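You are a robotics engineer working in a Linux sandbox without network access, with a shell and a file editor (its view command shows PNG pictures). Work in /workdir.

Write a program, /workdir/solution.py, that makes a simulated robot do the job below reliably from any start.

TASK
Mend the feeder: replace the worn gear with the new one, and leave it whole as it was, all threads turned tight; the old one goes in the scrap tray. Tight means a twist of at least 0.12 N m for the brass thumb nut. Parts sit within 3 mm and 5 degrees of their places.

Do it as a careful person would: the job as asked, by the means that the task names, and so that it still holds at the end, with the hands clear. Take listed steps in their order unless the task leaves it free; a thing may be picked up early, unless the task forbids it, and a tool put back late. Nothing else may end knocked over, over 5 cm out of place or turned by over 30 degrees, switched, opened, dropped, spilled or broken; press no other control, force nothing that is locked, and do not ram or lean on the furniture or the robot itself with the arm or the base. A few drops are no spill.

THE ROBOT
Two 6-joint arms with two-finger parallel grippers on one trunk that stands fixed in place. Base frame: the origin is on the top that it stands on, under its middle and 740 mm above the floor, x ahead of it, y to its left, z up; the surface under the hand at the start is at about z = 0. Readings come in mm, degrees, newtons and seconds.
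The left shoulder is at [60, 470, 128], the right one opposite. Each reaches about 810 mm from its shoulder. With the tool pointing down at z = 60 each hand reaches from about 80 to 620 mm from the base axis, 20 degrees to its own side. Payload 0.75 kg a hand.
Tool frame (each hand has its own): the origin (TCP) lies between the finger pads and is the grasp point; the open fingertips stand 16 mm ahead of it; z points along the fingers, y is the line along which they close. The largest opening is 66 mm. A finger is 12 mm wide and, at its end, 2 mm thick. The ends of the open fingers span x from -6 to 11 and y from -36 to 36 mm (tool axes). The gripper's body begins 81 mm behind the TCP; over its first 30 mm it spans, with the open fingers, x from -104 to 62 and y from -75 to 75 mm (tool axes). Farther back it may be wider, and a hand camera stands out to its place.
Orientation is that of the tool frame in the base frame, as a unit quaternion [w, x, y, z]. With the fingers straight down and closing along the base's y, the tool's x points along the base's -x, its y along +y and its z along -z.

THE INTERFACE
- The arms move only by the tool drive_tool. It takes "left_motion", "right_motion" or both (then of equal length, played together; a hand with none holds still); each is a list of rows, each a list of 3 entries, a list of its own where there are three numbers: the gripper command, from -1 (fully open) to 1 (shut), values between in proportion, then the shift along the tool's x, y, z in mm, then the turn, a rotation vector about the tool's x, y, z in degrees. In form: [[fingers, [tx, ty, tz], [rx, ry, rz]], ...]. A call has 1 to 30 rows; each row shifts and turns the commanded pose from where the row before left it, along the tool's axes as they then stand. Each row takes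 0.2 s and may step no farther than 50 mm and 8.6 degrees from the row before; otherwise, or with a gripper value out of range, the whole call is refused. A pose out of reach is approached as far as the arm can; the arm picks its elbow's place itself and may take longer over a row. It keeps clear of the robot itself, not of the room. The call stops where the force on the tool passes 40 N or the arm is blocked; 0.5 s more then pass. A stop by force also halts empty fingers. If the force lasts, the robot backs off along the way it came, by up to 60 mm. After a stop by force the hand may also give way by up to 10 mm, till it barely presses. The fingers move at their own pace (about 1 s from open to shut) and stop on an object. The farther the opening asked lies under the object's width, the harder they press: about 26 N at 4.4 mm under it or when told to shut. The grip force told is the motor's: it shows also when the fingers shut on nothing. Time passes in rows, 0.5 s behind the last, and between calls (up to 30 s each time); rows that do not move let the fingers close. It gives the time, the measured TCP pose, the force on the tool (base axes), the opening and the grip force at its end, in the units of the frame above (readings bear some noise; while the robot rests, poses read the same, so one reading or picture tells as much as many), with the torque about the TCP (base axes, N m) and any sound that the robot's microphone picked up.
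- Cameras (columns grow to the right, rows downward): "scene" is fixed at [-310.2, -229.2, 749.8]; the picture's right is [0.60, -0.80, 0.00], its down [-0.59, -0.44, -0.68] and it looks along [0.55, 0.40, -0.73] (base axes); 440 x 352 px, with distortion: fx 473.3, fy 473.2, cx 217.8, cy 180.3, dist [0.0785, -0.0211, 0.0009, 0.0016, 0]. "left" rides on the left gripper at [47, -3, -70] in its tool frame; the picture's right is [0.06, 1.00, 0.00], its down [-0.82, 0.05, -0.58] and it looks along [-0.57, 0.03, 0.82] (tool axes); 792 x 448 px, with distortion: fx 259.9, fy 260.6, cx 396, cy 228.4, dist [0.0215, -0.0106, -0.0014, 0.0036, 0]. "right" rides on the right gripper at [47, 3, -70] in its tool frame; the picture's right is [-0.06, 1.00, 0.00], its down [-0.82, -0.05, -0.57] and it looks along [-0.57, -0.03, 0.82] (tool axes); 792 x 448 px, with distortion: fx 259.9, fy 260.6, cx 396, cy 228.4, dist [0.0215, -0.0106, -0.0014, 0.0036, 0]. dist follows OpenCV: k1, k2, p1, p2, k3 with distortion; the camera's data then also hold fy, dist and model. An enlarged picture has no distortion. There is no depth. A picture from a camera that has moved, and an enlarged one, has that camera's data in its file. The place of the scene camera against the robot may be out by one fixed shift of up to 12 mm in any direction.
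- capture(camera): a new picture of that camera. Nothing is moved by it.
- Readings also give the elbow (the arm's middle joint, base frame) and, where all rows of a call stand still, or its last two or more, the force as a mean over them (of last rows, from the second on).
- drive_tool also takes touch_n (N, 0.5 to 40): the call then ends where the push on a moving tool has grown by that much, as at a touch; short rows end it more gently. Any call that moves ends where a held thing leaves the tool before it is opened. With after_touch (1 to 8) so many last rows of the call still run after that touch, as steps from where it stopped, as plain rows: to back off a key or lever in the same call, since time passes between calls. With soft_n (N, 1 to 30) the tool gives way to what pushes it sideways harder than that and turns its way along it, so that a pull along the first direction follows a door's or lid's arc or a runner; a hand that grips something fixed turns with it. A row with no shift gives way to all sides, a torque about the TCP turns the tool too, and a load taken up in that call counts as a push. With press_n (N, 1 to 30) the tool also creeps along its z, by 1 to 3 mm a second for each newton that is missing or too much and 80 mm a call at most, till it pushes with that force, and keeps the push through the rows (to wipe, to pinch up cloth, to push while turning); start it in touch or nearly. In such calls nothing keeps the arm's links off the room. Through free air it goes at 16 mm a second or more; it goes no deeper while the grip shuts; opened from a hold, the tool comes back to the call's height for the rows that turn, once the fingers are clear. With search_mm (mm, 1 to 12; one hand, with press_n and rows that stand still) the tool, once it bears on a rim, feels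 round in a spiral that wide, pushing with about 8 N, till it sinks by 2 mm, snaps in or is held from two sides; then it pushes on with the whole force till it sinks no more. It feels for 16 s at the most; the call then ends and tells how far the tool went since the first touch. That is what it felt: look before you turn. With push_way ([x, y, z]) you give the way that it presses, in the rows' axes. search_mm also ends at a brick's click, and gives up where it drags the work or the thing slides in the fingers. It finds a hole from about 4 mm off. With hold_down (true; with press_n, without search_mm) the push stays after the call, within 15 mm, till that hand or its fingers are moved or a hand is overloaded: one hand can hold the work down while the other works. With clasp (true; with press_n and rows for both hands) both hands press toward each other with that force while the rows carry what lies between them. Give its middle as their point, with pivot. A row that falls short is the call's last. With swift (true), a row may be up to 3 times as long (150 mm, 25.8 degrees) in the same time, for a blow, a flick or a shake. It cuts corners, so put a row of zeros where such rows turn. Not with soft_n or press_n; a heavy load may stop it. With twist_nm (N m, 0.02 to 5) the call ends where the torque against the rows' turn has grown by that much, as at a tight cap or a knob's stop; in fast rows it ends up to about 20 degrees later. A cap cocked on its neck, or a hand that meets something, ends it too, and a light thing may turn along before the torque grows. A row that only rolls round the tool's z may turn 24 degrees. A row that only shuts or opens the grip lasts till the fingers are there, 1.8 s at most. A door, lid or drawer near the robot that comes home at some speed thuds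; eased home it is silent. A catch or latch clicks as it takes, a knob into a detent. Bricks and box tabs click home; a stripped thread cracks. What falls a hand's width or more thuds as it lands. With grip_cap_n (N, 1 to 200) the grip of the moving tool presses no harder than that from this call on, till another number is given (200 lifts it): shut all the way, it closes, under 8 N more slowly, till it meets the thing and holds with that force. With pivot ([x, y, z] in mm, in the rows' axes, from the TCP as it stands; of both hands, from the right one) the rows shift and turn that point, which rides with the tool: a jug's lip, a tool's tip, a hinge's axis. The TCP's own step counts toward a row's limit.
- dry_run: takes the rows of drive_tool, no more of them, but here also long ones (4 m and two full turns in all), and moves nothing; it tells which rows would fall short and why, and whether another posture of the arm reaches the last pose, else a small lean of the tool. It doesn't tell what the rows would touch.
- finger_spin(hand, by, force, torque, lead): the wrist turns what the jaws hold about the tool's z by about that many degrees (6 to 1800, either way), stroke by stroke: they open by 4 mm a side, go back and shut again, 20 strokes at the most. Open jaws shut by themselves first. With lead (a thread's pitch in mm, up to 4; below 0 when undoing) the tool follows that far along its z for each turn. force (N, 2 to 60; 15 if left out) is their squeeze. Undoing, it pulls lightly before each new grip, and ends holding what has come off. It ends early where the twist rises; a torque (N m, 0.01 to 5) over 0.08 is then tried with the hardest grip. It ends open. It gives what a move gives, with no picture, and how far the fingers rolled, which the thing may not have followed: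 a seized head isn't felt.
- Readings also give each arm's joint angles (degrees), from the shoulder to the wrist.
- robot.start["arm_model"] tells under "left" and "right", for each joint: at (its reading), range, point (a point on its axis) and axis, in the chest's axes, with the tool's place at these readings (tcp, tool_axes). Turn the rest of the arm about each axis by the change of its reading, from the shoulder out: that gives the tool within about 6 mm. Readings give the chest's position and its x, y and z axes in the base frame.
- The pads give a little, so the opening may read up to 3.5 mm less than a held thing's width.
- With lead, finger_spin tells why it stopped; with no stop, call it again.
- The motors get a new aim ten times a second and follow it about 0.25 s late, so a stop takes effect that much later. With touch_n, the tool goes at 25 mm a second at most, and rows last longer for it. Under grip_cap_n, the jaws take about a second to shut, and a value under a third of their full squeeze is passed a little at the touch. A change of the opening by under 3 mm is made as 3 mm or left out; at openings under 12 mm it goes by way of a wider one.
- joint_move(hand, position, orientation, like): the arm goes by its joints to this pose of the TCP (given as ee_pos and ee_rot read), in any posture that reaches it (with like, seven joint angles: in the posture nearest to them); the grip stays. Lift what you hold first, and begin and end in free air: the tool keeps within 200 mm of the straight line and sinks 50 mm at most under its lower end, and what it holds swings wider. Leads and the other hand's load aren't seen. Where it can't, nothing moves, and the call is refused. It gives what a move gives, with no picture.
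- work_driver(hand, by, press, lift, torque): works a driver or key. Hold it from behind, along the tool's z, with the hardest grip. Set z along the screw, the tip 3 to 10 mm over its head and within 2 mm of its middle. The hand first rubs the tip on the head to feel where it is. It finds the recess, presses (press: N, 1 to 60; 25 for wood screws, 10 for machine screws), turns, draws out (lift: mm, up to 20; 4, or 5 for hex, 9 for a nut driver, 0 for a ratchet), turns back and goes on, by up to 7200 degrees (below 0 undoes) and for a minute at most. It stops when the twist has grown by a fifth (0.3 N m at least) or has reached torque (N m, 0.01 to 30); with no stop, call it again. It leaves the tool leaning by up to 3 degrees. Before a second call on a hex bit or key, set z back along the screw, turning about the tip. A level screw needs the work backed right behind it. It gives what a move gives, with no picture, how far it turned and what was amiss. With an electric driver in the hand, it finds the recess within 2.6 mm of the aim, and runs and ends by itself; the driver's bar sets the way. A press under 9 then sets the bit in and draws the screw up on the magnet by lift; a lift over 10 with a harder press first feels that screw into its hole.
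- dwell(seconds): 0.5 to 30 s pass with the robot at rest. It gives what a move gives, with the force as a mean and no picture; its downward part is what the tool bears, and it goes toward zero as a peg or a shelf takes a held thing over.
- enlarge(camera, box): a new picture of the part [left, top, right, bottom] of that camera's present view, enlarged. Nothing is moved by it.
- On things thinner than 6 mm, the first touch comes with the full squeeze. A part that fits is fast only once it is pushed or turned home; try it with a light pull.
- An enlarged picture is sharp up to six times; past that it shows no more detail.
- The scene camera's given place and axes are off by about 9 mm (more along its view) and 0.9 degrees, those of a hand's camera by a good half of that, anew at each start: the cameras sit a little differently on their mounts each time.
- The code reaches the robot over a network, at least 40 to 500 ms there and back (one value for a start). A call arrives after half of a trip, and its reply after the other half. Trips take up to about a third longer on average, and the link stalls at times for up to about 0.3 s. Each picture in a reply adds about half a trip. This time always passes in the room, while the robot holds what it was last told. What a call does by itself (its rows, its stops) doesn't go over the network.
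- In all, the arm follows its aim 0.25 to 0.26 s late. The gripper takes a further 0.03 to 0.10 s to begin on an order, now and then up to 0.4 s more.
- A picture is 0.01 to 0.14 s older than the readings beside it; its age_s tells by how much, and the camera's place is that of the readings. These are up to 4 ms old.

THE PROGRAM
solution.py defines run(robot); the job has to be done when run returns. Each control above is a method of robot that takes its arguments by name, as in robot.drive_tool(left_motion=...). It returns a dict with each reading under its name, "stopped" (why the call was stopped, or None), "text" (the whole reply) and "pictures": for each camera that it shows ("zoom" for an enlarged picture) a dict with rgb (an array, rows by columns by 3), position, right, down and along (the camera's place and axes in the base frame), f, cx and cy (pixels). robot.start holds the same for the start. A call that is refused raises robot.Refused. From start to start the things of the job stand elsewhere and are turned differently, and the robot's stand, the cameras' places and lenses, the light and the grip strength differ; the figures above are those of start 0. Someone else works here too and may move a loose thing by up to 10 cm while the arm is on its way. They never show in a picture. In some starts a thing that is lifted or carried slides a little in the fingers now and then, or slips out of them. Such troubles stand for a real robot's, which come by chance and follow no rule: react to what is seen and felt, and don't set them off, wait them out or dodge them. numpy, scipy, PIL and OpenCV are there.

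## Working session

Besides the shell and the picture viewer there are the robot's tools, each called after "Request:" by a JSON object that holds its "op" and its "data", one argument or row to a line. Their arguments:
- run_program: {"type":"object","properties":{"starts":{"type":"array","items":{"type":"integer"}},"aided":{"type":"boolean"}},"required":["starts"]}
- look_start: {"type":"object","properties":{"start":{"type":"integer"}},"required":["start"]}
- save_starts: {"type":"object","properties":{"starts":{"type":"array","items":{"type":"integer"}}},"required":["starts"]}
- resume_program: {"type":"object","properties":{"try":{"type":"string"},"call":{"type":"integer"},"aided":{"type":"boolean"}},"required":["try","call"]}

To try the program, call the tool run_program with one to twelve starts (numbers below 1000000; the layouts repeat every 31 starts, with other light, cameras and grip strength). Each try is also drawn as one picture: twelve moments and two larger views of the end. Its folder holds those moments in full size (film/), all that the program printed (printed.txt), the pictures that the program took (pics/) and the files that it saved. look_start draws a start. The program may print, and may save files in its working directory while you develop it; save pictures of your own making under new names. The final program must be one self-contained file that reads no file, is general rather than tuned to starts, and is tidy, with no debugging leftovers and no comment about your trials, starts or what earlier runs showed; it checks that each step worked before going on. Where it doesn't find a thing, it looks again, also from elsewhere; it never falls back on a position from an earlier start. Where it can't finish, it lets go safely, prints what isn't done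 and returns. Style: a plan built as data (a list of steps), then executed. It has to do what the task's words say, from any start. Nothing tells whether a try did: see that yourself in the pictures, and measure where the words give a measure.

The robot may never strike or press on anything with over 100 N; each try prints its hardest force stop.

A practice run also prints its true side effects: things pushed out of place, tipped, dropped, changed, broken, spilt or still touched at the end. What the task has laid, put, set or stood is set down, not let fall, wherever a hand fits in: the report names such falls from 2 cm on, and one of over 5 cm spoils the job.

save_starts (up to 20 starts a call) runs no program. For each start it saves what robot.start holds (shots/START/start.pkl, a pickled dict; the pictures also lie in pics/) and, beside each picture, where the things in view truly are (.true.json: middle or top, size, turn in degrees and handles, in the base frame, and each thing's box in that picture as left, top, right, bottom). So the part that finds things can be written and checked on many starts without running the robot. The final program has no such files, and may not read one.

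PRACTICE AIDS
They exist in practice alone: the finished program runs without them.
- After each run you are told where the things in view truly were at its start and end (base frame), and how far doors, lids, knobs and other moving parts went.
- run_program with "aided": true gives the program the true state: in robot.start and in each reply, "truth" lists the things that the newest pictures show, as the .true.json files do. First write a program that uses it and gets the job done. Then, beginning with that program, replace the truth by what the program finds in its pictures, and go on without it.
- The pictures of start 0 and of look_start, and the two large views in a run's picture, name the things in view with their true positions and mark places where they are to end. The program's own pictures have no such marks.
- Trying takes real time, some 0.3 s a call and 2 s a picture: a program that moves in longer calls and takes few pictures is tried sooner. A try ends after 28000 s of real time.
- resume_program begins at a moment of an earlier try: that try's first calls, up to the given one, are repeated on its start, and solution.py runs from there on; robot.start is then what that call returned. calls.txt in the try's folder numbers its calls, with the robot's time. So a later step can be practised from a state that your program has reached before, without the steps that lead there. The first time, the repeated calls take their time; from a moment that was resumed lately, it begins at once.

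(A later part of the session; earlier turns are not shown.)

```bash
cd /workdir; cat src/g_job.py
```

```text
# ---------------------------------------------------------------- the steps of the job

THREAD = 5.5                        # turns, and mm, from a nut's seat to the end of its thread
NUT_OPENING = 29.5
TIGHT = 0.12 + 0.08                 # N m as read: the twist asked for and the wrist's own friction
FIRM = 0.28                         # N m as read: where the tightening stops
ASIDES = [(0, 0)] * 3 + [(0.8, 0), (-0.8, 0), (0, 0), (0, 0.7), (0, -0.7), (1.5, 0), (-1.5, 0)]


class Job(Bench):

    def calibrate(self):
        """Learn where each camera sits on its hand and how much the joints stick."""
        for arm in self.arms:
            self.unfold(arm)
        for arm in self.arms:
            for yaw in (0, -60, 60, 120):
                self.travel(arm, shift(150, 170 * arm.sign, OVERVIEW) @ turn(z=yaw * arm.sign) @ DOWN)
                if calibrate_camera(arm):
                    break
            else:
                raise Trouble(f"the {arm.side} camera does not show the fingers")
            arm.measure_friction()

    def survey(self):
        """Find the feeder, the tray, the new gear and the bare parts of the table."""
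        if not self.found:
            self.find(self.feeder)
        for arm in self.arms:
            if self.watch(arm, self.feeder.centre[:3, 3], 130):
                self.look_at_feeder(arm, 50)
        self.redraw_chart(self.shots)
        self.find(self.tray, fresh=False)
        self.find(self.things["new gear"], fresh=False)

    # ---- taking up and setting down

    def close_in(self, arm, goal, **tolerances):
        if norm(arm.settle(goal, **tolerances)[:3]) > 8:
            raise Trouble(f"something is in the {arm.side} hand's way")

    def approach(self, arm, target, goal):
        """Come to 20 mm short of goal(), measuring the target's place on the way."""
        self.travel(arm, arm.short_of(goal(), 60))
        self.look_at(arm, target, 25)
        arm.move(arm.short_of(goal(), 24), speed=8)
        self.close_in(arm, arm.short_of(goal(), 20), across=1.5, along=4, tries=3)
        self.look_at(arm, target, 0 if target is self.feeder else 6)

    def best_grip(self, arm, thing):
        """The least awkward way for an arm to take a thing, as (cost, grip, opening, release)."""
        pose, seated = thing.pose, thing.on is self.feeder
        rest, options = thing.rest_in(pose), []
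        for grip in thing.grips(pose) if rest.angle == 0 else ():
            later = self.cost(arm, self.feeder.pose @ thing.seat @ grip) if thing.period == 360 else 0
            options.append((min(later, 300), grip, thing.pinch + (12 if seated else 16), None))
        for grip, release in () if seated else thing.makeshifts(rest):
            options.append((100 + min(lean(release @ inv(grip)), 150) + 0.3 * lean(pose @ grip @ DOWN), grip, rest.width + 11, release))
        best = np.inf, None, None, None
        for cost, grip, opening, release in sorted(options, key=lambda option: option[0]):
            tool = pose @ grip
            if cost < best[0]:
                cost += self.cost(arm, tool) + 50 * sum(
                    abs(tool[:3, 1] @ failed[:3, 1]) > 0.77 and lean(inv(tool) @ failed) < 10
                    for failed in thing.failed_grips if apart(tool, failed) < 20)
            if cost < best[0] and not seated:
                cost += 25 * max(0, 7 - self.finger_room(thing, tool, opening))
            if cost < best[0]:
                best = cost, grip, opening, release
        return best

    def take(self, arm, thing):
        """Grip a thing where it is and lift it clear."""
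        seated = thing.on is self.feeder
        cost, grip, opening, release = self.best_grip(arm, thing)
        goal = lambda: (thing.pose if seated else thing.trued(thing.pose)) @ grip
        DEBUG("  grip cost", cost, "slant", lean(goal() @ DOWN), "rest", thing.rest_in(thing.pose).angle, "to", release is not None and lean(release @ inv(grip)), "room", self.finger_room(thing, goal(), opening))
        thing.failed_grips.append(goal())
        arm.grip(opening)
        self.approach(arm, thing.on or thing, goal)
        self.close_in(arm, goal() @ shift(z=-17), across=1.2, along=4, tries=4)
        arm.move(goal(), speed=4)
        miss = arm.settle(goal(), across=1.0, along=1.5)
        DEBUG("  take", thing.name, miss, arm.push)
        if norm(miss[:2]) > (2.5 if release is None else 4.5) or abs(miss[2]) > 4:
            raise Trouble(f"the fingers do not get round the {thing.name}")
        arm.grip(0)
        DEBUG("  opening", arm.opening)
        if arm.opening < EMPTY or release is None and abs(arm.opening - thing.pinch) > 2.5:
            raise Lost(thing, "is not between the fingers")
        self.note_held(arm, thing, goal(), grip, release)
        arm.rise(thing.peg + 8 if seated else 6, speed=3)
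        self.lift_off(arm)

    def note_held(self, arm, thing, goal, grip, release=None):
        """Reckon how a thing sits in fingers that were meant to shut at the goal."""
        if not thing.period and release is None:
            grip = thing.grip @ shift(*(grip[:3, :3].T @ (grip - thing.grip)[:3, 3]))
        x, _, z = (inv(arm.pose) @ goal)[:3, 3]
        thing.on, thing.local, arm.held = arm, shift(x, 0, z) @ inv(grip), thing
        thing.release, thing.farther, thing.failed_grips = release, 0.0, []

    def lift_off(self, arm):
        arm.move(arm.short_of(arm.pose, 20 if arm.held.release is None else 50), speed=8)
        if arm.held.release is None and not self.look_in_hand(arm):
            raise Trouble(f"the {arm.held.name} does not sit well in the fingers")

    def let_go(self, arm, on, opening):
        """Open the fingers, draw them off and see where the thing stays."""
        thing = arm.held
        arm.ease()
        thing.put(on, thing.pose)
        arm.grip(opening)
        arm.move(arm.pose @ shift(z=-22), speed=5)
        if on:
            self.look_at_feeder(arm)
        if thing.release is None:
            self.look_at(arm, thing, 5)
        elif not self.confirm(thing, thing.pose):
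            raise Lost(thing)

    def set_down(self, arm, place):
        """Stand the held thing on what is at this place."""
        thing = arm.held
        if thing.release is None:
            self.look_in_hand(arm)
        goal = place @ thing.stance @ inv(thing.local)
        arm.move(shift(z=14) @ goal, speed=10)
        arm.settle(shift(z=8) @ goal, across=3, along=4, tries=2)
        if not arm.lower(arm.pose[2, 3] - goal[2, 3] + 15):
            raise Trouble(f"nothing bears the {thing.name}")
        DEBUG("  down", thing.name, thing.spot, lean(thing.pose))
        self.let_go(arm, None, arm.opening + 16)

    def park(self, arm, arms):
        """Stand the held thing on a bare part of the table, after a fresh look at it."""
        thing = arm.held
        for _ in range(4):
            place = self.free_place(thing, arms)
            tool = place @ thing.stance @ inv(thing.local)
            self.travel(arm, arm.above(level(tool @ DOWN, tool[2, 3]) @ DOWN, 70))
            shot = Shot.of(arm, apply(place @ thing.stance, thing.shape.corners), 30)
            self.redraw_chart([shot])
            DEBUG("  room", self.room_for(thing, place[None])[0], KEEP(shot, None, None))
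            if self.room_for(thing, place[None])[0] > 0:
                return self.set_down(arm, place)
        raise Trouble(f"there is no free place for the {thing.name}")

    def hold(self, thing, target):
        """Get a thing upright into a hand that reaches the target with it, by way of the table if need be."""
        fitness = {arm: self.reach(arm, thing, target) for arm in self.arms}
        able = [arm for arm in self.arms if np.isfinite(fitness[arm])]
        if not able:
            raise Trouble(f"no arm reaches the place for the {thing.name}")
        for _ in range(6):
            if thing.on is self.feeder and thing.shape is NUT:
                self.unscrew(thing)
            elif thing.on not in self.arms:
                costs = {arm: self.best_grip(arm, thing)[0] + min(fitness[arm], 1000) for arm in self.arms}
                arm = min(costs, key=lambda arm: costs[arm] + 0.2 * norm(thing.pose[:2, 3] - arm.shoulder[:2]))
                if not np.isfinite(costs[arm]):
                    raise Trouble(f"no arm reaches the {thing.name}")
                self.take(arm, thing)
            if thing.on in able and thing.release is None:
                return thing.on
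            self.park(thing.on, [thing.on] if thing.on in able else self.arms)
        raise Trouble(f"the {thing.name} cannot be got into the right hand")

    def reach(self, arm, thing, pose):
        return min(self.cost(arm, pose @ grip) for grip in thing.grips(pose))

    def set_aside(self, thing):
        if thing.on is not None or apart(thing.centre, self.feeder.pose) < 75:
            arm = self.hold(thing, self.feeder.pose @ thing.seat)
            self.park(arm, [arm])

    def scrap(self, thing):
        floor = lambda: level(self.tray.pose, 4)
        if not self.in_tray(thing):
            arm = self.hold(thing, floor())
            spin = min(range(0, 360, 30), key=lambda spin: self.cost(arm, floor() @ turn(z=spin) @ inv(thing.local)))
            self.travel(arm, arm.above(floor() @ turn(z=spin) @ inv(thing.local), 130))
            self.look_at(arm, self.tray, 25)
            arm.move(shift(z=45) @ floor() @ turn(z=spin) @ inv(thing.local), speed=20)
            self.set_down(arm, floor() @ turn(z=spin))
            self.look_at(arm, self.tray, 5)
        if not self.in_tray(thing):
            raise Trouble(f"the {thing.name} is not in the tray")

    # ---- putting parts on their pegs

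    def offset(self, thing, spin=0):
        """How far a part is from its seat."""
        return twist(inv(self.feeder.pose @ thing.seat @ turn(z=spin)) @ thing.pose)

    def over_seat(self, thing, spin, height):
        """The pose of the hand that holds a part so high over its seat."""
        return self.feeder.pose @ thing.seat @ turn(z=spin) @ shift(z=height) @ inv(thing.local)

    def touch_peg(self, arm, spin, aside):
        """Aim the held part's bore at its peg and lower it lightly. Gives its height over the seat."""
        thing = arm.held
        self.look_in_hand(arm)
        bore = thing.local[:3, 3]
        goal = lambda: self.over_seat(thing, spin, thing.peg + 3) @ shift(*aside)
        arm.move(shift(z=1.5) @ goal(), speed=4)
        for _ in range(3):
            arm.settle(goal(), bore, across=0.45, along=1.5, tilt=0.8, tries=6)
            self.look_at_feeder(arm)
            miss = arm.gap(goal() @ shift(*bore), arm.pose @ shift(*bore))
            DEBUG("  aim", aside, miss)
            if norm(miss[:2]) < 0.6 and miss[2] > -2.5:
                break
        if not arm.lower(self.offset(thing)[2] - thing.peg + 4, force=4, step=1.5):
            arm.lower(max(12, thing.peg + 2), force=6)
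        self.look_at_feeder(arm)
        self.look_in_hand(arm)
        DEBUG("  landed", self.offset(thing, spin), arm.push, TRUTH(arm))
        return self.offset(thing)[2]

    def rests_on_peg(self, arm):
        """The peg's height tells the held part's distance from the camera better than its size does."""
        thing = arm.held
        seen = inv(arm.eye) @ thing.pose
        slope = (arm.eye @ recede(seen, thing, 1) - thing.pose)[2, 3]
        farther = np.clip(thing.farther + (thing.peg - self.offset(thing)[2]) / slope, -4, 4)
        thing.put(arm, arm.eye @ recede(seen, thing, farther - thing.farther))
        thing.farther = farther
        DEBUG("  felt", farther, self.offset(thing))

    def fit(self, thing):
        """Slide a part down its peg and leave it on its seat."""
        if thing.on is not self.feeder or not self.sits_home(thing):
            arm = self.hold(thing, self.feeder.pose @ thing.seat)
            spin = min(range(0, 360, thing.period or 180),
                       key=lambda spin: self.cost(arm, self.over_seat(thing, spin, 0)))
            self.approach(arm, self.feeder, lambda: self.over_seat(thing, spin, thing.peg))
            for aside in ASIDES:
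                height = self.touch_peg(arm, spin, aside)
                if height < 3 and norm(self.offset(thing)[:2]) < 3:
                    break
                if height > thing.peg - 3.5:
                    self.rests_on_peg(arm)
                arm.ease()
                arm.rise(thing.peg + 4 - height, speed=3)
            else:
                raise Trouble(f"the {thing.name} does not go onto its peg")
            self.let_go(arm, self.feeder, thing.pinch + 12)
            if not self.sits_home(thing):
                raise Trouble(f"the {thing.name} does not sit in its place")
        thing.local = thing.seat

    def sits_home(self, thing):
        off = inv(thing.seat) @ thing.local
        DEBUG("  seated", twist(off))
        askew = abs(wrap(heading(off), thing.period)) if thing.period else 0
        return norm(off[:3, 3]) < (2.2 if thing.period else 3) and lean(off) < 4 and askew < 4

    # ---- the nuts

    def sector(self, arm, nut):
        """The widest turn of the hand round a stud, as the headings at its anticlockwise and clockwise ends."""
        stud = (self.feeder.pose @ nut.seat)[:3, 3]
        natural = np.degrees(np.arctan2(*(stud - arm.shoulder)[1::-1]))
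        best = run = []
        for yaw in natural + np.arange(-150, 151, 10):
            tool = shift(*stud) @ turn(z=yaw) @ nut.grip
            x, y, _ = apply(tool, HAND).T
            run = run + [yaw] if np.hypot(x, y).min() > min(40, norm(stud[:2]) - 82) else []
            best = max(best, run, key=len)
        return best[-1], best[0]

    def set_height(self, nut, height):
        nut.on, nut.local = self.feeder, nut.seat @ shift(z=np.clip(height, 0, THREAD))

    def gauge(self, arm, nut):
        """See where the feeder stands and how high a nut is on its stud."""
        reckoned = nut.local
        self.look_at(arm, nut, 5, self.look_at_feeder(arm))
        off, nut.local = self.offset(nut), reckoned
        DEBUG("  nut at", off, "reckoned", self.offset(nut)[2], TRUTH(arm))
        if norm(off[:2]) > 3:
            raise Lost(nut, "is not on its stud")
        if abs(off[2] - self.offset(nut)[2]) > 1.2:
            self.set_height(nut, off[2])
        return off[2]

    def wrench_pose(self, nut, yaw):
        """The hand on a nut, with the fingertips high enough to pass the cover's knob."""
        return shift(*nut.pose[:3, 3]) @ shift(z=max(0, 2.5 - self.offset(nut)[2])) @ turn(z=yaw) @ nut.grip

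    def reach_nut(self, arm, nut, yaw):
        """Bring the open fingers round a nut on its stud."""
        arm.grip(NUT_OPENING)
        self.approach(arm, self.feeder, lambda: self.wrench_pose(nut, yaw))
        self.close_in(arm, shift(z=15) @ self.wrench_pose(nut, yaw), across=1.2, along=4, tries=4)
        arm.move(self.wrench_pose(nut, yaw), speed=4)

    def grip_nut(self, arm, nut, yaw):
        self.gauge(arm, nut)
        if apart(arm.pose, self.wrench_pose(nut, yaw)) > 6:
            raise Trouble(f"the fingers have left the {nut.name}")
        miss = arm.settle(self.wrench_pose(nut, yaw), across=0.7, along=1.5, tilt=0.9, tries=7)
        arm.grip(0)
        DEBUG("  grip", miss, arm.opening)
        if abs(arm.opening - nut.pinch) > 2.5:
            raise Trouble(f"the fingers missed the {nut.name}")

    def turn_back(self, arm, wrist):
        """Let go of a nut and roll the wrist back to this reading for the next stroke."""
        arm.grip(NUT_OPENING)
        for _ in range(4):
            if (inv(self.feeder.pose) @ arm.pose)[2, 3] - FINGERTIP < 94:
                arm.rise(2)
        arm.roll(arm.sign * (arm.joints[5] - wrist))

    def caught(self, arm):
        """Pull lightly at the held nut to learn whether the thread holds it."""
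        nut, height, pushes = arm.held, arm.pose[2, 3], [0.0]
        for _ in range(16):
            arm.nod(-1.5)
            pushes.append(arm.push)
            DEBUG("    pull", arm.pose[2, 3] - height, arm.push)
            if arm.pose[2, 3] > height + 3.5 or np.mean(pushes[-2:]) < -9:
                break
        self.look_at_feeder(arm)
        self.look_in_hand(arm)
        DEBUG("  pulled", self.offset(nut), arm.push, TRUTH(arm))
        arm.ease()
        return self.offset(nut)[2] < nut.peg + 0.7

    def unscrew(self, nut):
        """Turn a nut off its stud and lift it clear."""
        if nut.on is not self.feeder:
            return
        arm = self.nearest_arm(nut.pose)
        last, first = self.sector(arm, nut)
        self.reach_nut(arm, nut, first)
        for _ in range(int((THREAD + 3) * 360 / (last - first))):
            self.grip_nut(arm, nut, first)
            wrist = arm.joints[5]
            arm.roll(first - last)
            height = self.offset(nut)[2] + (last - first) / 360
            self.set_height(nut, height)
            if height > THREAD + 0.15:
                self.note_held(arm, nut, self.wrench_pose(nut, last), nut.grip)
                if not self.caught(arm):
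                    arm.rise(8, speed=4)
                    return self.lift_off(arm)
                self.set_height(nut, THREAD)
            self.turn_back(arm, wrist)
        raise Trouble(f"the {nut.name} does not come off")

    def start_nut(self, nut):
        """Set a nut on its stud and turn it until the thread holds it."""
        arm = self.hold(nut, self.feeder.pose @ nut.seat)
        first, last = self.sector(arm, nut)
        spin = first - heading(self.feeder.pose)
        self.approach(arm, self.feeder, lambda: self.over_seat(nut, spin, nut.peg))
        for aside in ASIDES:
            self.touch_peg(arm, spin, aside)
            if norm(self.offset(nut)[:2]) > 1.3:
                self.rests_on_peg(arm)
                arm.ease()
                arm.rise(4, speed=3)
                continue
            wrist = arm.joints[5]
            arm.roll(first - last, 12)
            if self.caught(arm):
                self.set_height(nut, THREAD - (first - last) / 360)
                return self.turn_back(arm, wrist)
            arm.rise(3, speed=3)
            arm.roll(last - first)
        raise Trouble(f"the {nut.name} does not catch its thread")

    def wrench(self, arm):
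        """Turn on in small steps. Gives the greatest twist that was read."""
        greatest = 0.0
        for _ in range(14):
            arm.roll(2)
            DEBUG("    tight", arm.joints[5], arm.torque)
            greatest = max(greatest, -arm.torque)
            if greatest > FIRM:
                break
        return greatest

    def screw_down(self, nut):
        """Run a nut down its stud and turn it tight."""
        if nut.on is not self.feeder:
            self.start_nut(nut)
        arm = min(self.arms, key=lambda arm: apart(arm.pose, nut.pose))
        if apart(arm.pose, nut.pose) > 5 or arm.pose[2, 3] > nut.pose[2, 3] + 30:
            arm = self.nearest_arm(nut.pose)
            self.reach_nut(arm, nut, self.sector(arm, nut)[0])
        first, last = self.sector(arm, nut)
        sweep = first - last - 30
        for _ in range(int((THREAD + 3) * 360 / sweep)):
            self.grip_nut(arm, nut, first)
            height, wrist = self.offset(nut)[2], arm.joints[5]
            stopped = arm.roll(sweep, 24 if height > sweep / 360 + 0.6 else 8, twist_nm=0.08)
            tight = stopped and self.wrench(arm) > TIGHT
            self.set_height(nut, height - abs(arm.joints[5] - wrist) / 360)
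            DEBUG("  stroke", abs(arm.joints[5] - wrist), arm.torque, arm.push, self.offset(nut)[2])
            if tight:
                arm.grip(NUT_OPENING)
                arm.rise(16, speed=5)
                if self.gauge(arm, nut) > 1.5:
                    raise Trouble(f"the {nut.name} sticks before it is down")
                return self.set_height(nut, 0)
            self.turn_back(arm, wrist)
        self.unscrew(nut)
        raise Trouble(f"the {nut.name} does not get tight")

    # ---- carrying out the plan

    def withdraw(self):
        for arm in self.arms:
            self.go_home(arm)

    def back_off(self, arm):
        """Get a hand out of whatever it is in. It keeps what it holds, but for a nut on its stud."""
        thing = arm.held
        if thing and thing.shape is NUT and self.found and norm(self.offset(thing)[:2]) < 2 and \
                self.offset(thing)[2] < thing.peg:
            self.set_height(thing, THREAD)
            arm.held = None
        if arm.held is None:
            arm.grip(min(WIDEST, arm.opening + 8) if arm.asked == 0 else arm.asked)
        if arm.pose[2, 3] < TRAVEL - 10:
            arm.move(arm.short_of(arm.pose, 35), speed=4)

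    def carry_out(self, action, *names):
        """Do one step, looking for what gets lost and trying again. Gives the last trouble if it fails."""
        trouble, lost = None, []
        for self.retries in range(6):
            try:
                for arm in self.arms if trouble else ():
                    self.back_off(arm)
                while lost:
                    self.find(lost[-1])
                    lost.pop()
                return action(self, *(self.things[name] for name in names))
            except self.troubles as error:
                print(f"Trouble: {error}.")
                trouble = error
                if isinstance(error, Lost) and error.thing not in lost:
                    lost.append(error.thing)
        return trouble

    def give_up(self):
        """Set down what the hands hold and draw them clear, as far as that can be done."""
        for arm in self.arms:
            for action in (self.back_off, lambda arm: arm.held and self.park(arm, [arm]), self.go_home):
                try:
                    action(arm)
                except self.troubles as error:
                    print(f"Trouble: {error}.")


PLAN = [
    (Job.calibrate,),
    (Job.survey,),
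    (Job.unscrew, "first nut"),
    (Job.set_aside, "first nut"),
    (Job.unscrew, "second nut"),
    (Job.set_aside, "second nut"),
    (Job.set_aside, "cover"),
    (Job.set_aside, "lever"),
    (Job.scrap, "worn gear"),
    (Job.fit, "new gear"),
    (Job.fit, "lever"),
    (Job.fit, "cover"),
    (Job.start_nut, "first nut"),
    (Job.screw_down, "first nut"),
    (Job.start_nut, "second nut"),
    (Job.screw_down, "second nut"),
    (Job.withdraw,),
]


def run(robot):
    job = Job(robot)
    for index, step in enumerate(PLAN):
        if job.carry_out(*step):
            job.give_up()
            print("Not done:", "; ".join(" ".join([action.__name__, *names]) for action, *names in PLAN[index:]))
            return
    print("The feeder is mended.")
```

```bash
cd /workdir; cat src/a_geom.py src/b_shape.py src/b_things.py src/c_view.py
```

```text
from functools import lru_cache

import cv2
import numpy as np
from scipy.spatial.transform import Rotation
DEBUG = print


# ---------------------------------------------------------------- geometry (mm, degrees)

def frame(pos=(0, 0, 0), rot=None):
    T = np.eye(4)
    T[:3, 3] = pos
    if rot is not None:
        T[:3, :3] = rot
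    return T


def shift(x=0.0, y=0.0, z=0.0):
    return frame((x, y, z))


def turn(x=0.0, y=0.0, z=0.0):
    return frame(rot=Rotation.from_rotvec([x, y, z], degrees=True).as_matrix())


def inv(T):
    return frame(-T[:3, :3].T @ T[:3, 3], T[:3, :3].T)


def apply(T, points):
    return np.asarray(points, float) @ T[:3, :3].T + T[:3, 3]


def rotvec(T):
    return Rotation.from_matrix(T[:3, :3]).as_rotvec(degrees=True)


def twist(T):
    """A small pose as six numbers: shift, then turn."""
    return np.r_[T[:3, 3], rotvec(T)]


def untwist(v):
    return shift(*v[:3]) @ turn(*v[3:])


def heading(T):
    return np.degrees(np.arctan2(T[1, 0], T[0, 0]))


def level(T, z):
    return shift(T[0, 3], T[1, 3], z) @ turn(z=heading(T))


def lean(T):
    """Angle between a pose's z axis and the z axis of the frame that it is given in."""
    return np.degrees(np.arccos(np.clip(T[2, 2], -1, 1)))


def wrap(angle, period=360.0):
    return (angle + period / 2) % period - period / 2


def unit(v):
    return v / (np.linalg.norm(v, axis=-1, keepdims=True) + 1e-12)


def norm(v):
    return float(np.linalg.norm(v))


def apart(a, b):
    """Distance between two poses as seen from above."""
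    return norm(a[:2, 3] - b[:2, 3])


DOWN = turn(y=180)


# ---------------------------------------------------------------- shapes of the things

# Each material with the colours in which it may show; "rest" is whatever lies behind.
COLOURS = {
    "rest": [(130, 137, 143), (215, 175, 125)],
    "black": [(50, 50, 55)],
    "finger": [(28, 26, 25)],
    "teal": [(35, 115, 110)],
    "orange": [(200, 95, 50)],
    "red": [(175, 45, 42)],
    "wood": [(215, 175, 125)],
    "grey": [(85, 85, 88), (175, 175, 180)],
    "worn": [(60, 55, 52), (140, 132, 125)],
    "steel": [(70, 70, 70), (200, 200, 200)],
    "white": [(215, 212, 205)],
    "brass": [(150, 110, 30), (255, 250, 215)],
    "hole": [(35, 24, 10)],
}
MATERIALS = list(COLOURS)


def circle(radius, x=0.0, y=0.0, n=32):
    a = (np.arange(n) + 0.5) * 2 * np.pi / n
    return np.c_[x + radius * np.cos(a), y + radius * np.sin(a)]


def oblong(x0, x1, y0, y1, corner=0.0, n=3):
    """Outline of a rectangle whose corners are rounded in n straight pieces."""
    if corner <= 0:
        return np.array([[x1, y1], [x0, y1], [x0, y0], [x1, y0]], float)
    centres = oblong(x0 + corner, x1 - corner, y0 + corner, y1 - corner)
    return np.array([c + corner * np.array([np.cos(a), np.sin(a)]) for k, c in enumerate(centres)
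                     for a in (k + np.arange(n + 1) / n) * np.pi / 2])


class Solid:
    """A convex solid between two anticlockwise outlines, grown by a rounding radius."""

    def __init__(self, material, low, high, rounding=0.0, weight=1.0, crease=False, foot=True):
        self.material = MATERIALS.index(material)
        self.low, self.high, self.rounding = low, high, rounding
        self.weight, self.crease, self.foot = weight, crease, foot
        following = np.roll(low, -1, 0), np.roll(high, -1, 0)
        self.sides = unit(np.cross(following[0] - high, following[1] - low))
        self.up = unit(np.cross(high, following[1]).sum(0))
        self.normals = np.vstack([self.sides, self.up, -self.up])
        self.offsets = (self.normals @ np.vstack([low, high]).T).max(1) + 0.8 * rounding

    def edges(self):
        """Each edge as its two ends, its two faces' normals, and whether it shows as a crease."""
        for i, side in enumerate(self.sides):
            k = (i + 1) % len(self.sides)
            yield self.high[i], self.high[k], side, self.up, self.crease
            yield self.low[i], self.high[i], side, self.sides[i - 1], False
            if self.foot:
                yield self.low[i], self.low[k], side, -self.up, self.crease


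def prism(material, outline, z0, z1, pose=np.eye(4), **options):
    low, high = (apply(pose, np.c_[outline, np.full(len(outline), z)]) for z in (z0, z1))
    return Solid(material, low, high, **options)


def block(material, x0, x1, y0, y1, z0, z1, r=0.0, **options):
    return prism(material, oblong(x0 + r, x1 - r, y0 + r, y1 - r), z0 + r, z1 - r, rounding=r, **options)


def cone(material, r0, r1, z0, z1, x=0.0, y=0.0, n=16, **options):
    low, high = (np.c_[circle(r, x, y, n), np.full(n, z)] for r, z in ((r0, z0), (r1, z1)))
    return Solid(material, low, high, **options)


class Shape:
    """A rigid thing: solids, the rims of its bores as (x, y, z, radius, up or down), and points along all edges."""

    def __init__(self, solids, bores=(), spacing=1.0):
        self.solids = solids
        rows = []
        for index, solid in enumerate(solids):
            for a, b, n0, n1, crease in solid.edges() if solid.weight else ():
                count = max(1, round(norm(b - a) / spacing))
                rows += [np.r_[a + (b - a) * (k + 0.5) / count, unit(b - a), n0, n1,
                               solid.rounding, solid.weight, solid.material, index, crease]
                         for k in range(count)]
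        for x, y, z, radius, way in bores:
            rows += [np.r_[x + radius * c, y + radius * s, z, -s, c, 0, -c, -s, 0, 0, 0, way,
                           0, 1, solids[0].material, -1, 2] for c, s in circle(1, n=24)]
        rows = np.array(rows)
        for index, solid in enumerate(solids):
            buried = (rows[:, :3] @ solid.normals.T < solid.offsets + 0.01).all(1)
            rows = rows[~(buried & (rows[:, 14] == solid.material) & (rows[:, 15] != index) & (rows[:, 16] != 2))]
        self.points, self.tangents, self.n0, self.n1 = np.split(rows[:, :12], 4, axis=1)
        self.rounding, self.weight = rows[:, 12], rows[:, 13]
        self.material, self.index, self.kind = rows[:, 14:].astype(int).T
        self.corners = np.vstack([np.vstack([s.low, s.high]) for s in solids])
        self.size = np.ptp(self.corners, axis=0).max()
        self.middle = (self.corners.min(0) + self.corners.max(0)) / 2
        self.bound = np.linalg.norm(self.corners - self.middle, axis=1).max() + 2

    def distance(self, points):
        """How far at least all the points stay outside the shape."""
        return min((points @ solid.normals.T - solid.offsets).max(1).min() for solid in self.solids)

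    def hit(self, eye, rays):
        """Depth and material at which rays from the eye first meet the shape (inf and 0 for a miss)."""
        depth, material = np.full(len(rays), np.inf), np.zeros(len(rays), int)
        if np.linalg.norm(np.cross(unit(rays), self.middle - eye), axis=1).min(initial=np.inf) > self.bound:
            return depth, material
        for solid in self.solids:
            slope = rays @ solid.normals.T
            slope[np.abs(slope) < 1e-9] = 1e-9
            t = (solid.offsets - solid.normals @ eye) / slope
            enter, leave = np.where(slope < 0, t, 0).max(1), np.where(slope > 0, t, np.inf).min(1)
            nearer = (enter < leave) & (enter < depth)
            depth[nearer], material[nearer] = enter[nearer], solid.material
        return depth, material


def rim(x0, x1, y0, y1, z, spacing=15):
    """Points round a level rectangle."""
    corners = oblong(x0, x1, y0, y1)
    points = np.vstack([np.linspace(a, b, int(norm(b - a) / spacing) + 2) for a, b in zip(corners, np.roll(corners, 1, 0))])
    return np.c_[points, np.full(len(points), z)]


def lying(shape, orientation):
    """The pose in which a shape, so turned, lies with its middle over the origin."""
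    pose = frame(rot=orientation[:3, :3]) @ shift(*-shape.middle)
    return shift(z=-apply(pose, shape.corners)[:, 2].min()) @ pose


def joined(shapes):
    """One shape from (shape, pose) pairs."""
    return Shape([Solid(MATERIALS[s.material], apply(T, s.low), apply(T, s.high), s.rounding, s.weight, s.crease, s.foot)
                  for shape, T in shapes for s in shape.solids], spacing=2)


# The feeder's frame: origin on the table under the shaft, x along the cover towards the lever.
# A part's frame: origin at the foot of its bore (the cover: between its bores), axes as when fitted.

def feeder_shape():
    solids = [block("black", -55.3, 55.3, -45.25, 45.25, 0, 10.4, 1.5, foot=False),
              prism("teal", oblong(-43, 43, -29, 29, 6), 52, 58),
              block("teal", -29, 29, -15, 15, 14, 52, weight=0),
              block("teal", -47, 47, -15, 15, 10, 14, weight=0),
              block("teal", 28, 34, -25, -17, 58, 66.5, weight=0)]
    for x, y, top in ((0, 0, 72.1), (20, 19, 77.3)):
        solids += [prism("teal", circle(2.5, x, y, 8), 58, top - 1, weight=0),
                   prism("steel", circle(1.8, x, y, 16), top - 0.2, top)]
    for side in (1, -1):
        outward = shift(8, 0, 63.4) @ turn(x=-90 * side)
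        solids += [block("teal", 3.2, 12.4, *sorted([12.5 * side, 29 * side]), 58, 67.8, 0.7),
                   prism("brass", circle(4, n=6), 29, 33, outward, weight=0),
                   prism("white", circle(1.8, n=16), 33, 43.1, outward),
                   prism("teal", circle(6, 35 * side), 58, 80.2, crease=True),
                   prism("steel", circle(3, 35 * side, n=16), 80, 90.5),
                   cone("steel", 3, 2.05, 90.5, 92.4, 35 * side, crease=True)]
    return Shape(solids)


@lru_cache
def finger_shape(opening):
    """The ends of both fingers in the tool's frame."""
    root = np.array([[17.25, 22.1, -30], [-12.35, 22.1, -30], [-18.45, 4.5, -30], [17.25, 4.5, -30]])
    tip = np.array([[8.05, 1.8, 16.1], [-1.85, 1.8, 16.1], [-1.85, 0, 16.1], [8.05, 0, 16.1]])
    root, tip = root + [0, opening / 2, 0], tip + [0, opening / 2, 0]
    return Shape([Solid("finger", root, tip, foot=False),
                  Solid("finger", (root * [1, -1, 1])[::-1], (tip * [1, -1, 1])[::-1], foot=False)], spacing=0.6)


@lru_cache
def finger_points(opening):
    """Points all over both fingers in the tool's frame."""
    heights = [-81, -30, 16.1]
    bounds = [[-25, -18.5, -1.9], [25, 17.3, 8.1], [4.5, 4.5, 0], [42, 22.1, 1.8]]
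    points = np.vstack([rim(*(np.interp(z, heights, bound) for bound in bounds), z, 6) for z in np.arange(16.1, -81, -5)])
    points = points + [0, opening / 2, 0]
    return np.vstack([points, points * [1, -1, 1]])


BODY = np.vstack([rim(-35, 35, -75, 75, -81), rim(-104, 62, -25, 25, -81), rim(35, 62, -21, 21, -60),
                  rim(-35, 35, -35, 35, -200)])
HAND = np.vstack([BODY, rim(-19, 17, -38, 38, -30)])


def nut_shape(wheel):
    return Shape(wheel + [prism("brass", circle(7.4), 0, 5, crease=True)],
                 [(0, 0, 14, 3.3, 1), (0, 0, 0, 3.3, -1)], spacing=0.5)


def gear_shape(material):
    return Shape([cone(material, 8.0, 7.65, 0, 14, n=32, crease=True)],
                 [(0, 0, 14, 2.7, 1), (0, 0, 0, 2.7, -1)], spacing=0.5)


FEEDER = feeder_shape()
TRAY = Shape([prism("red", oblong(-55, 55, -45, 45, 8), 0, 22)], spacing=2)
NUT = nut_shape([prism("brass", circle(12.1), 5, 14, crease=True)])
FLUTED_NUT = nut_shape([prism("brass", circle(12.45, n=6), 5, 14, turn(z=15 * k), crease=True) for k in range(4)])
COVER = Shape([prism("grey", oblong(-43, 43, -15, 15, 6.2, 2), 0, 6), block("grey", -13, 13, -7, 7, 4, 18, 1.5)],
              [(x, 0, z, 3.56, way) for x in (35, -35) for z, way in ((6, 1), (0, -1))])
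LEVER = Shape([prism("orange", oblong(-6, 6, -63, 7, 4), 0, 20), prism("orange", oblong(-16, 0, -26, -12, 3), 15, 20),
               prism("steel", circle(2.35, -3.6, -19, 16), 20, 20.3),
               prism("steel", circle(5.5, -3.6, -19, 16), 3, 8, weight=0)],
              [(0, 0, 20, 2.9, 1), (0, 0, 0, 2.9, -1)])

# The gear and the cover have much the same outline either way up. Each mark gives the height about which
# they flip, lines along which the brightness ripples when they are the right way up, and even lines.
ARC = circle(7.8, n=240)[np.arange(-37, 37)]
TEETH = (7, [np.c_[ARC, np.full(len(ARC), z)] for z in (3.5, 4.25, 5)],
         [np.c_[ARC, np.full(len(ARC), z)] for z in (9, 9.75, 10.5)])
KNOB = (3, [np.linspace((x, -11, 17), (x, 11, 17), 60) for x in (-8, -4, 0, 4, 8)],
        [np.linspace((x, -11, 6), (x, 11, 6), 60) for x in (-25, -23, 23, 25)])


# ---------------------------------------------------------------- fitting shapes to pictures

def tone(rgb):
    """Brightness and two colour contrasts, whose differences hardly depend on the light."""
    log = np.log(np.asarray(rgb, np.float32) + 14)
    return np.stack([log.mean(-1) * 0.6, log[..., 0] - log[..., 1], log[..., 1] - log[..., 2]], -1)


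def expected_steps():
    """For each inner and outer material, the ways in which the tone may step across their edge."""
    steps = np.zeros((len(MATERIALS), len(MATERIALS), 4, 3), np.float32)
    for i, inner in enumerate(COLOURS.values()):
        for k, outer in enumerate(COLOURS.values()):
            ways = [unit(tone(b) - tone(a)) for a in inner for b in outer] if i != k else [(1, 0, 0), (-1, 0, 0)]
            steps[i, k] = (ways * 4)[:4]
    return steps


STEPS = expected_steps()


class View:
    """A picture without distortion. Poses of things in it are given in the camera's frame."""

    def __init__(self, picture):
        self.rgb = picture["rgb"]
        self.f, self.centre = picture["f"], np.array([picture["cx"], picture["cy"]])
        if picture.get("dist") is not None:
            cx, cy = self.centre
            lens = np.array([[self.f, 0, cx], [0, picture["fy"], cy], [0, 0, 1]])
            ideal = np.array([[self.f, 0, cx], [0, self.f, cy], [0, 0, 1]])
            self.rgb = cv2.undistort(self.rgb, lens, np.array(picture["dist"], float), None, ideal)
        axes = np.array([picture["right"], picture["down"], picture["along"]]).T
        self.pose = frame(picture["position"], Rotation.from_matrix(axes).as_matrix())
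        self.size = np.array(self.rgb.shape[1::-1])
        self.smooth = cv2.GaussianBlur(self.rgb.astype(np.float32), (0, 0), 0.9)
        self.coarse = {}

    def project(self, points):
        return self.f * points[..., :2] / np.maximum(points[..., 2:], 1.0) + self.centre

    def rays(self, pixels):
        flat = (np.asarray(pixels, float) - self.centre) / self.f
        return np.concatenate([flat, np.ones_like(flat[..., :1])], -1)

    def inside(self, pixels, margin=0):
        return ((pixels >= margin) & (pixels <= self.size - 1 - margin)).all(-1)

    def colours(self, pixels):
        pixels = np.asarray(pixels, np.float32)
        return cv2.remap(self.smooth, pixels[..., 0], pixels[..., 1], cv2.INTER_LINEAR, None, cv2.BORDER_REPLICATE)

    def ripple(self, lines, pose):
        """How much the brightness varies along these parallel lines on a thing."""
        light = tone(self.colours(self.project(apply(pose, lines))))[..., 0].mean(0, keepdims=True)
        return np.abs(light - cv2.blur(light, (11, 1))).mean()

    def cast(self, pixels, things):
        """Depth and material of what the (shape, pose) pairs show at these pixels."""
        rays = self.rays(pixels)
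        depth, material = np.full(len(rays), np.inf), np.zeros(len(rays), int)
        for shape, pose in things:
            d, m = shape.hit(inv(pose)[:3, 3], rays @ pose[:3, :3])
            material[d < depth] = m[d < depth]
            depth = np.minimum(d, depth)
        return depth, material

    def outline(self, shape, pose, others=()):
        """The shape's edge points that should show, each with its normal, tone steps and weight."""
        sight = unit(inv(pose)[:3, 3] - shape.points)
        facing0, facing1 = (sight * shape.n0).sum(1), (sight * shape.n1).sum(1)
        contour = (facing0 * facing1 < 0) & (shape.kind != 2)
        crease = (shape.kind == 1) & (facing0 > 0.1) & (facing1 > 0.1)
        keep = np.flatnonzero(contour | crease | ((shape.kind == 2) & (facing1 > 0.3)))
        outward = unit(np.cross(shape.tangents[keep], sight[keep]))
        away = shape.n0[keep] + contour[keep, None] * shape.n1[keep]
        outward *= np.sign((outward * away).sum(1))[:, None]
        points = shape.points[keep] + outward * shape.rounding[keep, None]
        seen = apply(pose, points)
        pixels = self.project(seen)
        ahead = unit(self.project(apply(pose, points + 0.1 * shape.tangents[keep])) - pixels)
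        normals = ahead[:, ::-1] * [1, -1]
        normals *= np.sign(((self.project(apply(pose, points + 0.1 * outward)) - pixels) * normals).sum(1))[:, None]
        gap = np.maximum(2.5, 0.45 * self.f / seen[:, 2:] * (0.8 + shape.rounding[keep, None] / 2))
        depth, material = self.cast(np.vstack([pixels - gap * normals, pixels + gap * normals]),
                                    [(shape, pose), *others])
        (inner_depth, outer_depth), (inner, outer) = np.split(depth, 2), np.split(material, 2)
        own, line = shape.material[keep], contour[keep]
        good = self.inside(pixels, 5) & (seen[:, 2] > 10) & (inner == own) & (inner_depth > seen[:, 2] - 6)
        good &= np.where(line, (outer != own) & (outer_depth > seen[:, 2] - 0.5), outer == own)
        outer = np.where(shape.kind[keep] == 2, MATERIALS.index("hole"), outer)
        slant = np.sqrt(1 - (shape.tangents[keep] * sight[keep]).sum(1) ** 2)
        weights = shape.weight[keep] * slant * np.where(crease[keep], 0.5, 1.0)
        return points[good], normals[good], STEPS[own[good], outer[good]], weights[good], keep[good]

    def find_edges(self, pixels, normals, steps, reach):
        """Offset along each normal of the likeliest edge within reach, and how clear it is (0 to 1)."""
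        n = int(np.ceil(reach)) + 4
        offsets = np.arange(-n, n + 1)
        line = pixels[:, None] + offsets[None, :, None] * normals[:, None]
        side = 1.5 * (normals[:, ::-1] * [1, -1])[:, None]
        profile = (self.colours(line - side) + self.colours(line) + self.colours(line + side)) / 3
        tones = tone(profile)
        change = tones[:, 2:] - tones[:, :-2]
        size = np.linalg.norm(change, axis=-1) + 1e-6
        along = np.einsum("nkc,nwc->nkw", change, steps).max(-1).clip(0)
        score = along * along / size
        peak = np.zeros(score.shape, bool)
        peak[:, 3:-3] = ((score >= np.roll(score, 1, 1)) & (score >= np.roll(score, -1, 1)))[:, 3:-3]
        merit = peak * score / (score + 0.12) * np.exp(-0.5 * (offsets[1:-1] / reach) ** 2)
        rows, best = np.arange(len(pixels)), merit.argmax(1).clip(3, 2 * n - 5)
        window = profile[rows[:, None], best[:, None] + np.arange(-2, 5)]
        rise = np.einsum("nkc,nc->nk", np.diff(window, axis=1), unit(window[:, 5] - window[:, 1])).clip(0)
        rise = (rise - 0.3 * rise.max(1, keepdims=True)).clip(0) + 1e-6
        found = offsets[best + 1] + rise @ np.arange(-2.5, 3) / rise.sum(1)
        return found, (peak[rows, best] * (score[rows, best] - 0.015) / 0.05).clip(0, 1)

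    def fit(self, shape, pose, spread, others=(), reaches=(12, 8, 5, 3, 2.5), prior=None, about=np.eye(4)):
        """Refine a pose to the edges; spread says how far off it may be along and about the axes of "about".

        Returns the pose, the share of the outline that lies on edges, and the pose's covariance."""
        prior = pose if prior is None else prior
        carry = np.kron(np.eye(2), about[:3, :3].T)
        carry[:3, 3:] = np.radians(about[:3, :3].T @ np.cross(np.eye(3), about[:3, 3]).T)
        stiffness = carry.T @ np.diag(1 / np.asarray(spread, float) ** 2) @ carry
        share, information = 0.0, stiffness
        for reach in reaches:
            points, normals, steps, weights, _ = self.outline(shape, pose, others)
            if len(points) < 8:
                return pose, 0.0, np.linalg.inv(stiffness)
            pixels = self.project(apply(pose, points))
            found, clear = self.find_edges(pixels, normals, steps, reach)
            targets = pixels + found[:, None] * normals
            for width in np.geomspace(reach * 0.6, max(0.7, reach * 0.2), 5):
                seen = apply(pose, points)
                misses = ((targets - self.project(seen)) * normals).sum(1)
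                pull = np.c_[normals, -(normals * seen[:, :2]).sum(1) / seen[:, 2]] * self.f / seen[:, 2:]
                pull = pull @ pose[:3, :3]
                jacobian = np.c_[pull, np.radians(np.cross(points, pull))]
                trust = weights * clear / (1 + (misses / width) ** 2) ** 2 / (2.5 * width) ** 2
                information = jacobian.T @ (jacobian * trust[:, None]) + stiffness
                gradient = jacobian.T @ (trust * misses) + stiffness @ twist(inv(pose) @ prior)
                pose = pose @ untwist(np.linalg.solve(information, gradient))
            share = float((weights * (clear > 0.3) * (np.abs(misses) < 1.5)).sum() / weights.sum())
        return pose, share, np.linalg.inv(information)

    def edge_map(self, cell, sector, ways):
        """On a coarse grid, how clearly (0 to 255) the tone steps in one of these ways towards one of 16 directions."""
        if cell not in self.coarse:
            tones = cv2.GaussianBlur(tone(self.smooth), (0, 0), 0.6 * cell)[::cell, ::cell]
            self.coarse[cell] = np.gradient(tones, axis=(1, 0))
        key = cell, sector, ways.tobytes()
        if key not in self.coarse:
            dx, dy = self.coarse[cell]
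            c, s = np.float32([np.cos(sector * np.pi / 8), np.sin(sector * np.pi / 8)])
            across = np.max(cv2.split(cv2.transform(c * dx + s * dy, ways)), 0)
            lengthwise = np.sqrt(cv2.transform((c * dy - s * dx) ** 2, np.ones((1, 3))))
            self.coarse[key] = (2550 * (across - 0.7 * lengthwise)).clip(0, 255).astype(np.uint8)
        return self.coarse[key]

    def sweep(self, shape, poses, reach, others=(), cell=3):
        """Try each pose at all shifts in the picture up to reach; gives (score, pose), best first."""
        n, results = int(reach / cell) + 1, []
        for pose in poses:
            points, normals, steps, weights, _ = self.outline(shape, pose, others)
            if len(points) < 8:
                continue
            stride = max(1, len(points) // 150)
            cells = np.round(self.project(apply(pose, points)) / cell).astype(int)
            sectors = np.round(np.arctan2(normals[:, 1], normals[:, 0]) * 8 / np.pi).astype(int) % 16
            votes = np.zeros((2 * n + 1, 2 * n + 1), np.float32)
            for (u, v), sector, ways, weight in zip(*(a[::stride] for a in (cells, sectors, steps, weights))):
                window = self.edge_map(cell, sector, ways)[max(0, v - n):v + n + 1, max(0, u - n):u + n + 1]
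                top, left = max(0, n - v), max(0, n - u)
                votes[top:top + window.shape[0], left:left + window.shape[1]] += np.float32(weight / 255) * window
            v, u = np.unravel_index(votes.argmax(), votes.shape)
            middle = apply(pose, points).mean(0)
            moved = self.rays(self.project(middle) + cell * (np.array([u, v]) - n)) * middle[2]
            results.append((votes[v, u] / weights[::stride].sum(), shift(*(moved - middle)) @ pose))
        return sorted(results, key=lambda r: -r[0])

    def locate(self, shape, guesses, slack, spread, others=(), about=np.eye(4), keep=2):
        """The best fit from guesses that may be off by slack (mm) across the line of sight."""
        scale = self.f / max(30, apply(guesses[0], shape.middle)[2])
        cell = int(np.clip(scale * shape.size / 70, 2, 6))
        starts = [pose for _, pose in self.sweep(shape, guesses, slack * scale, others, cell)[:keep]]
        reaches = [*np.geomspace(4 * cell, 3, 4), 2.5]
        fits = [self.fit(shape, pose, spread, others, reaches, about=about) for pose in starts or guesses[:1]]
        return max(fits, key=lambda fit: fit[1])
```

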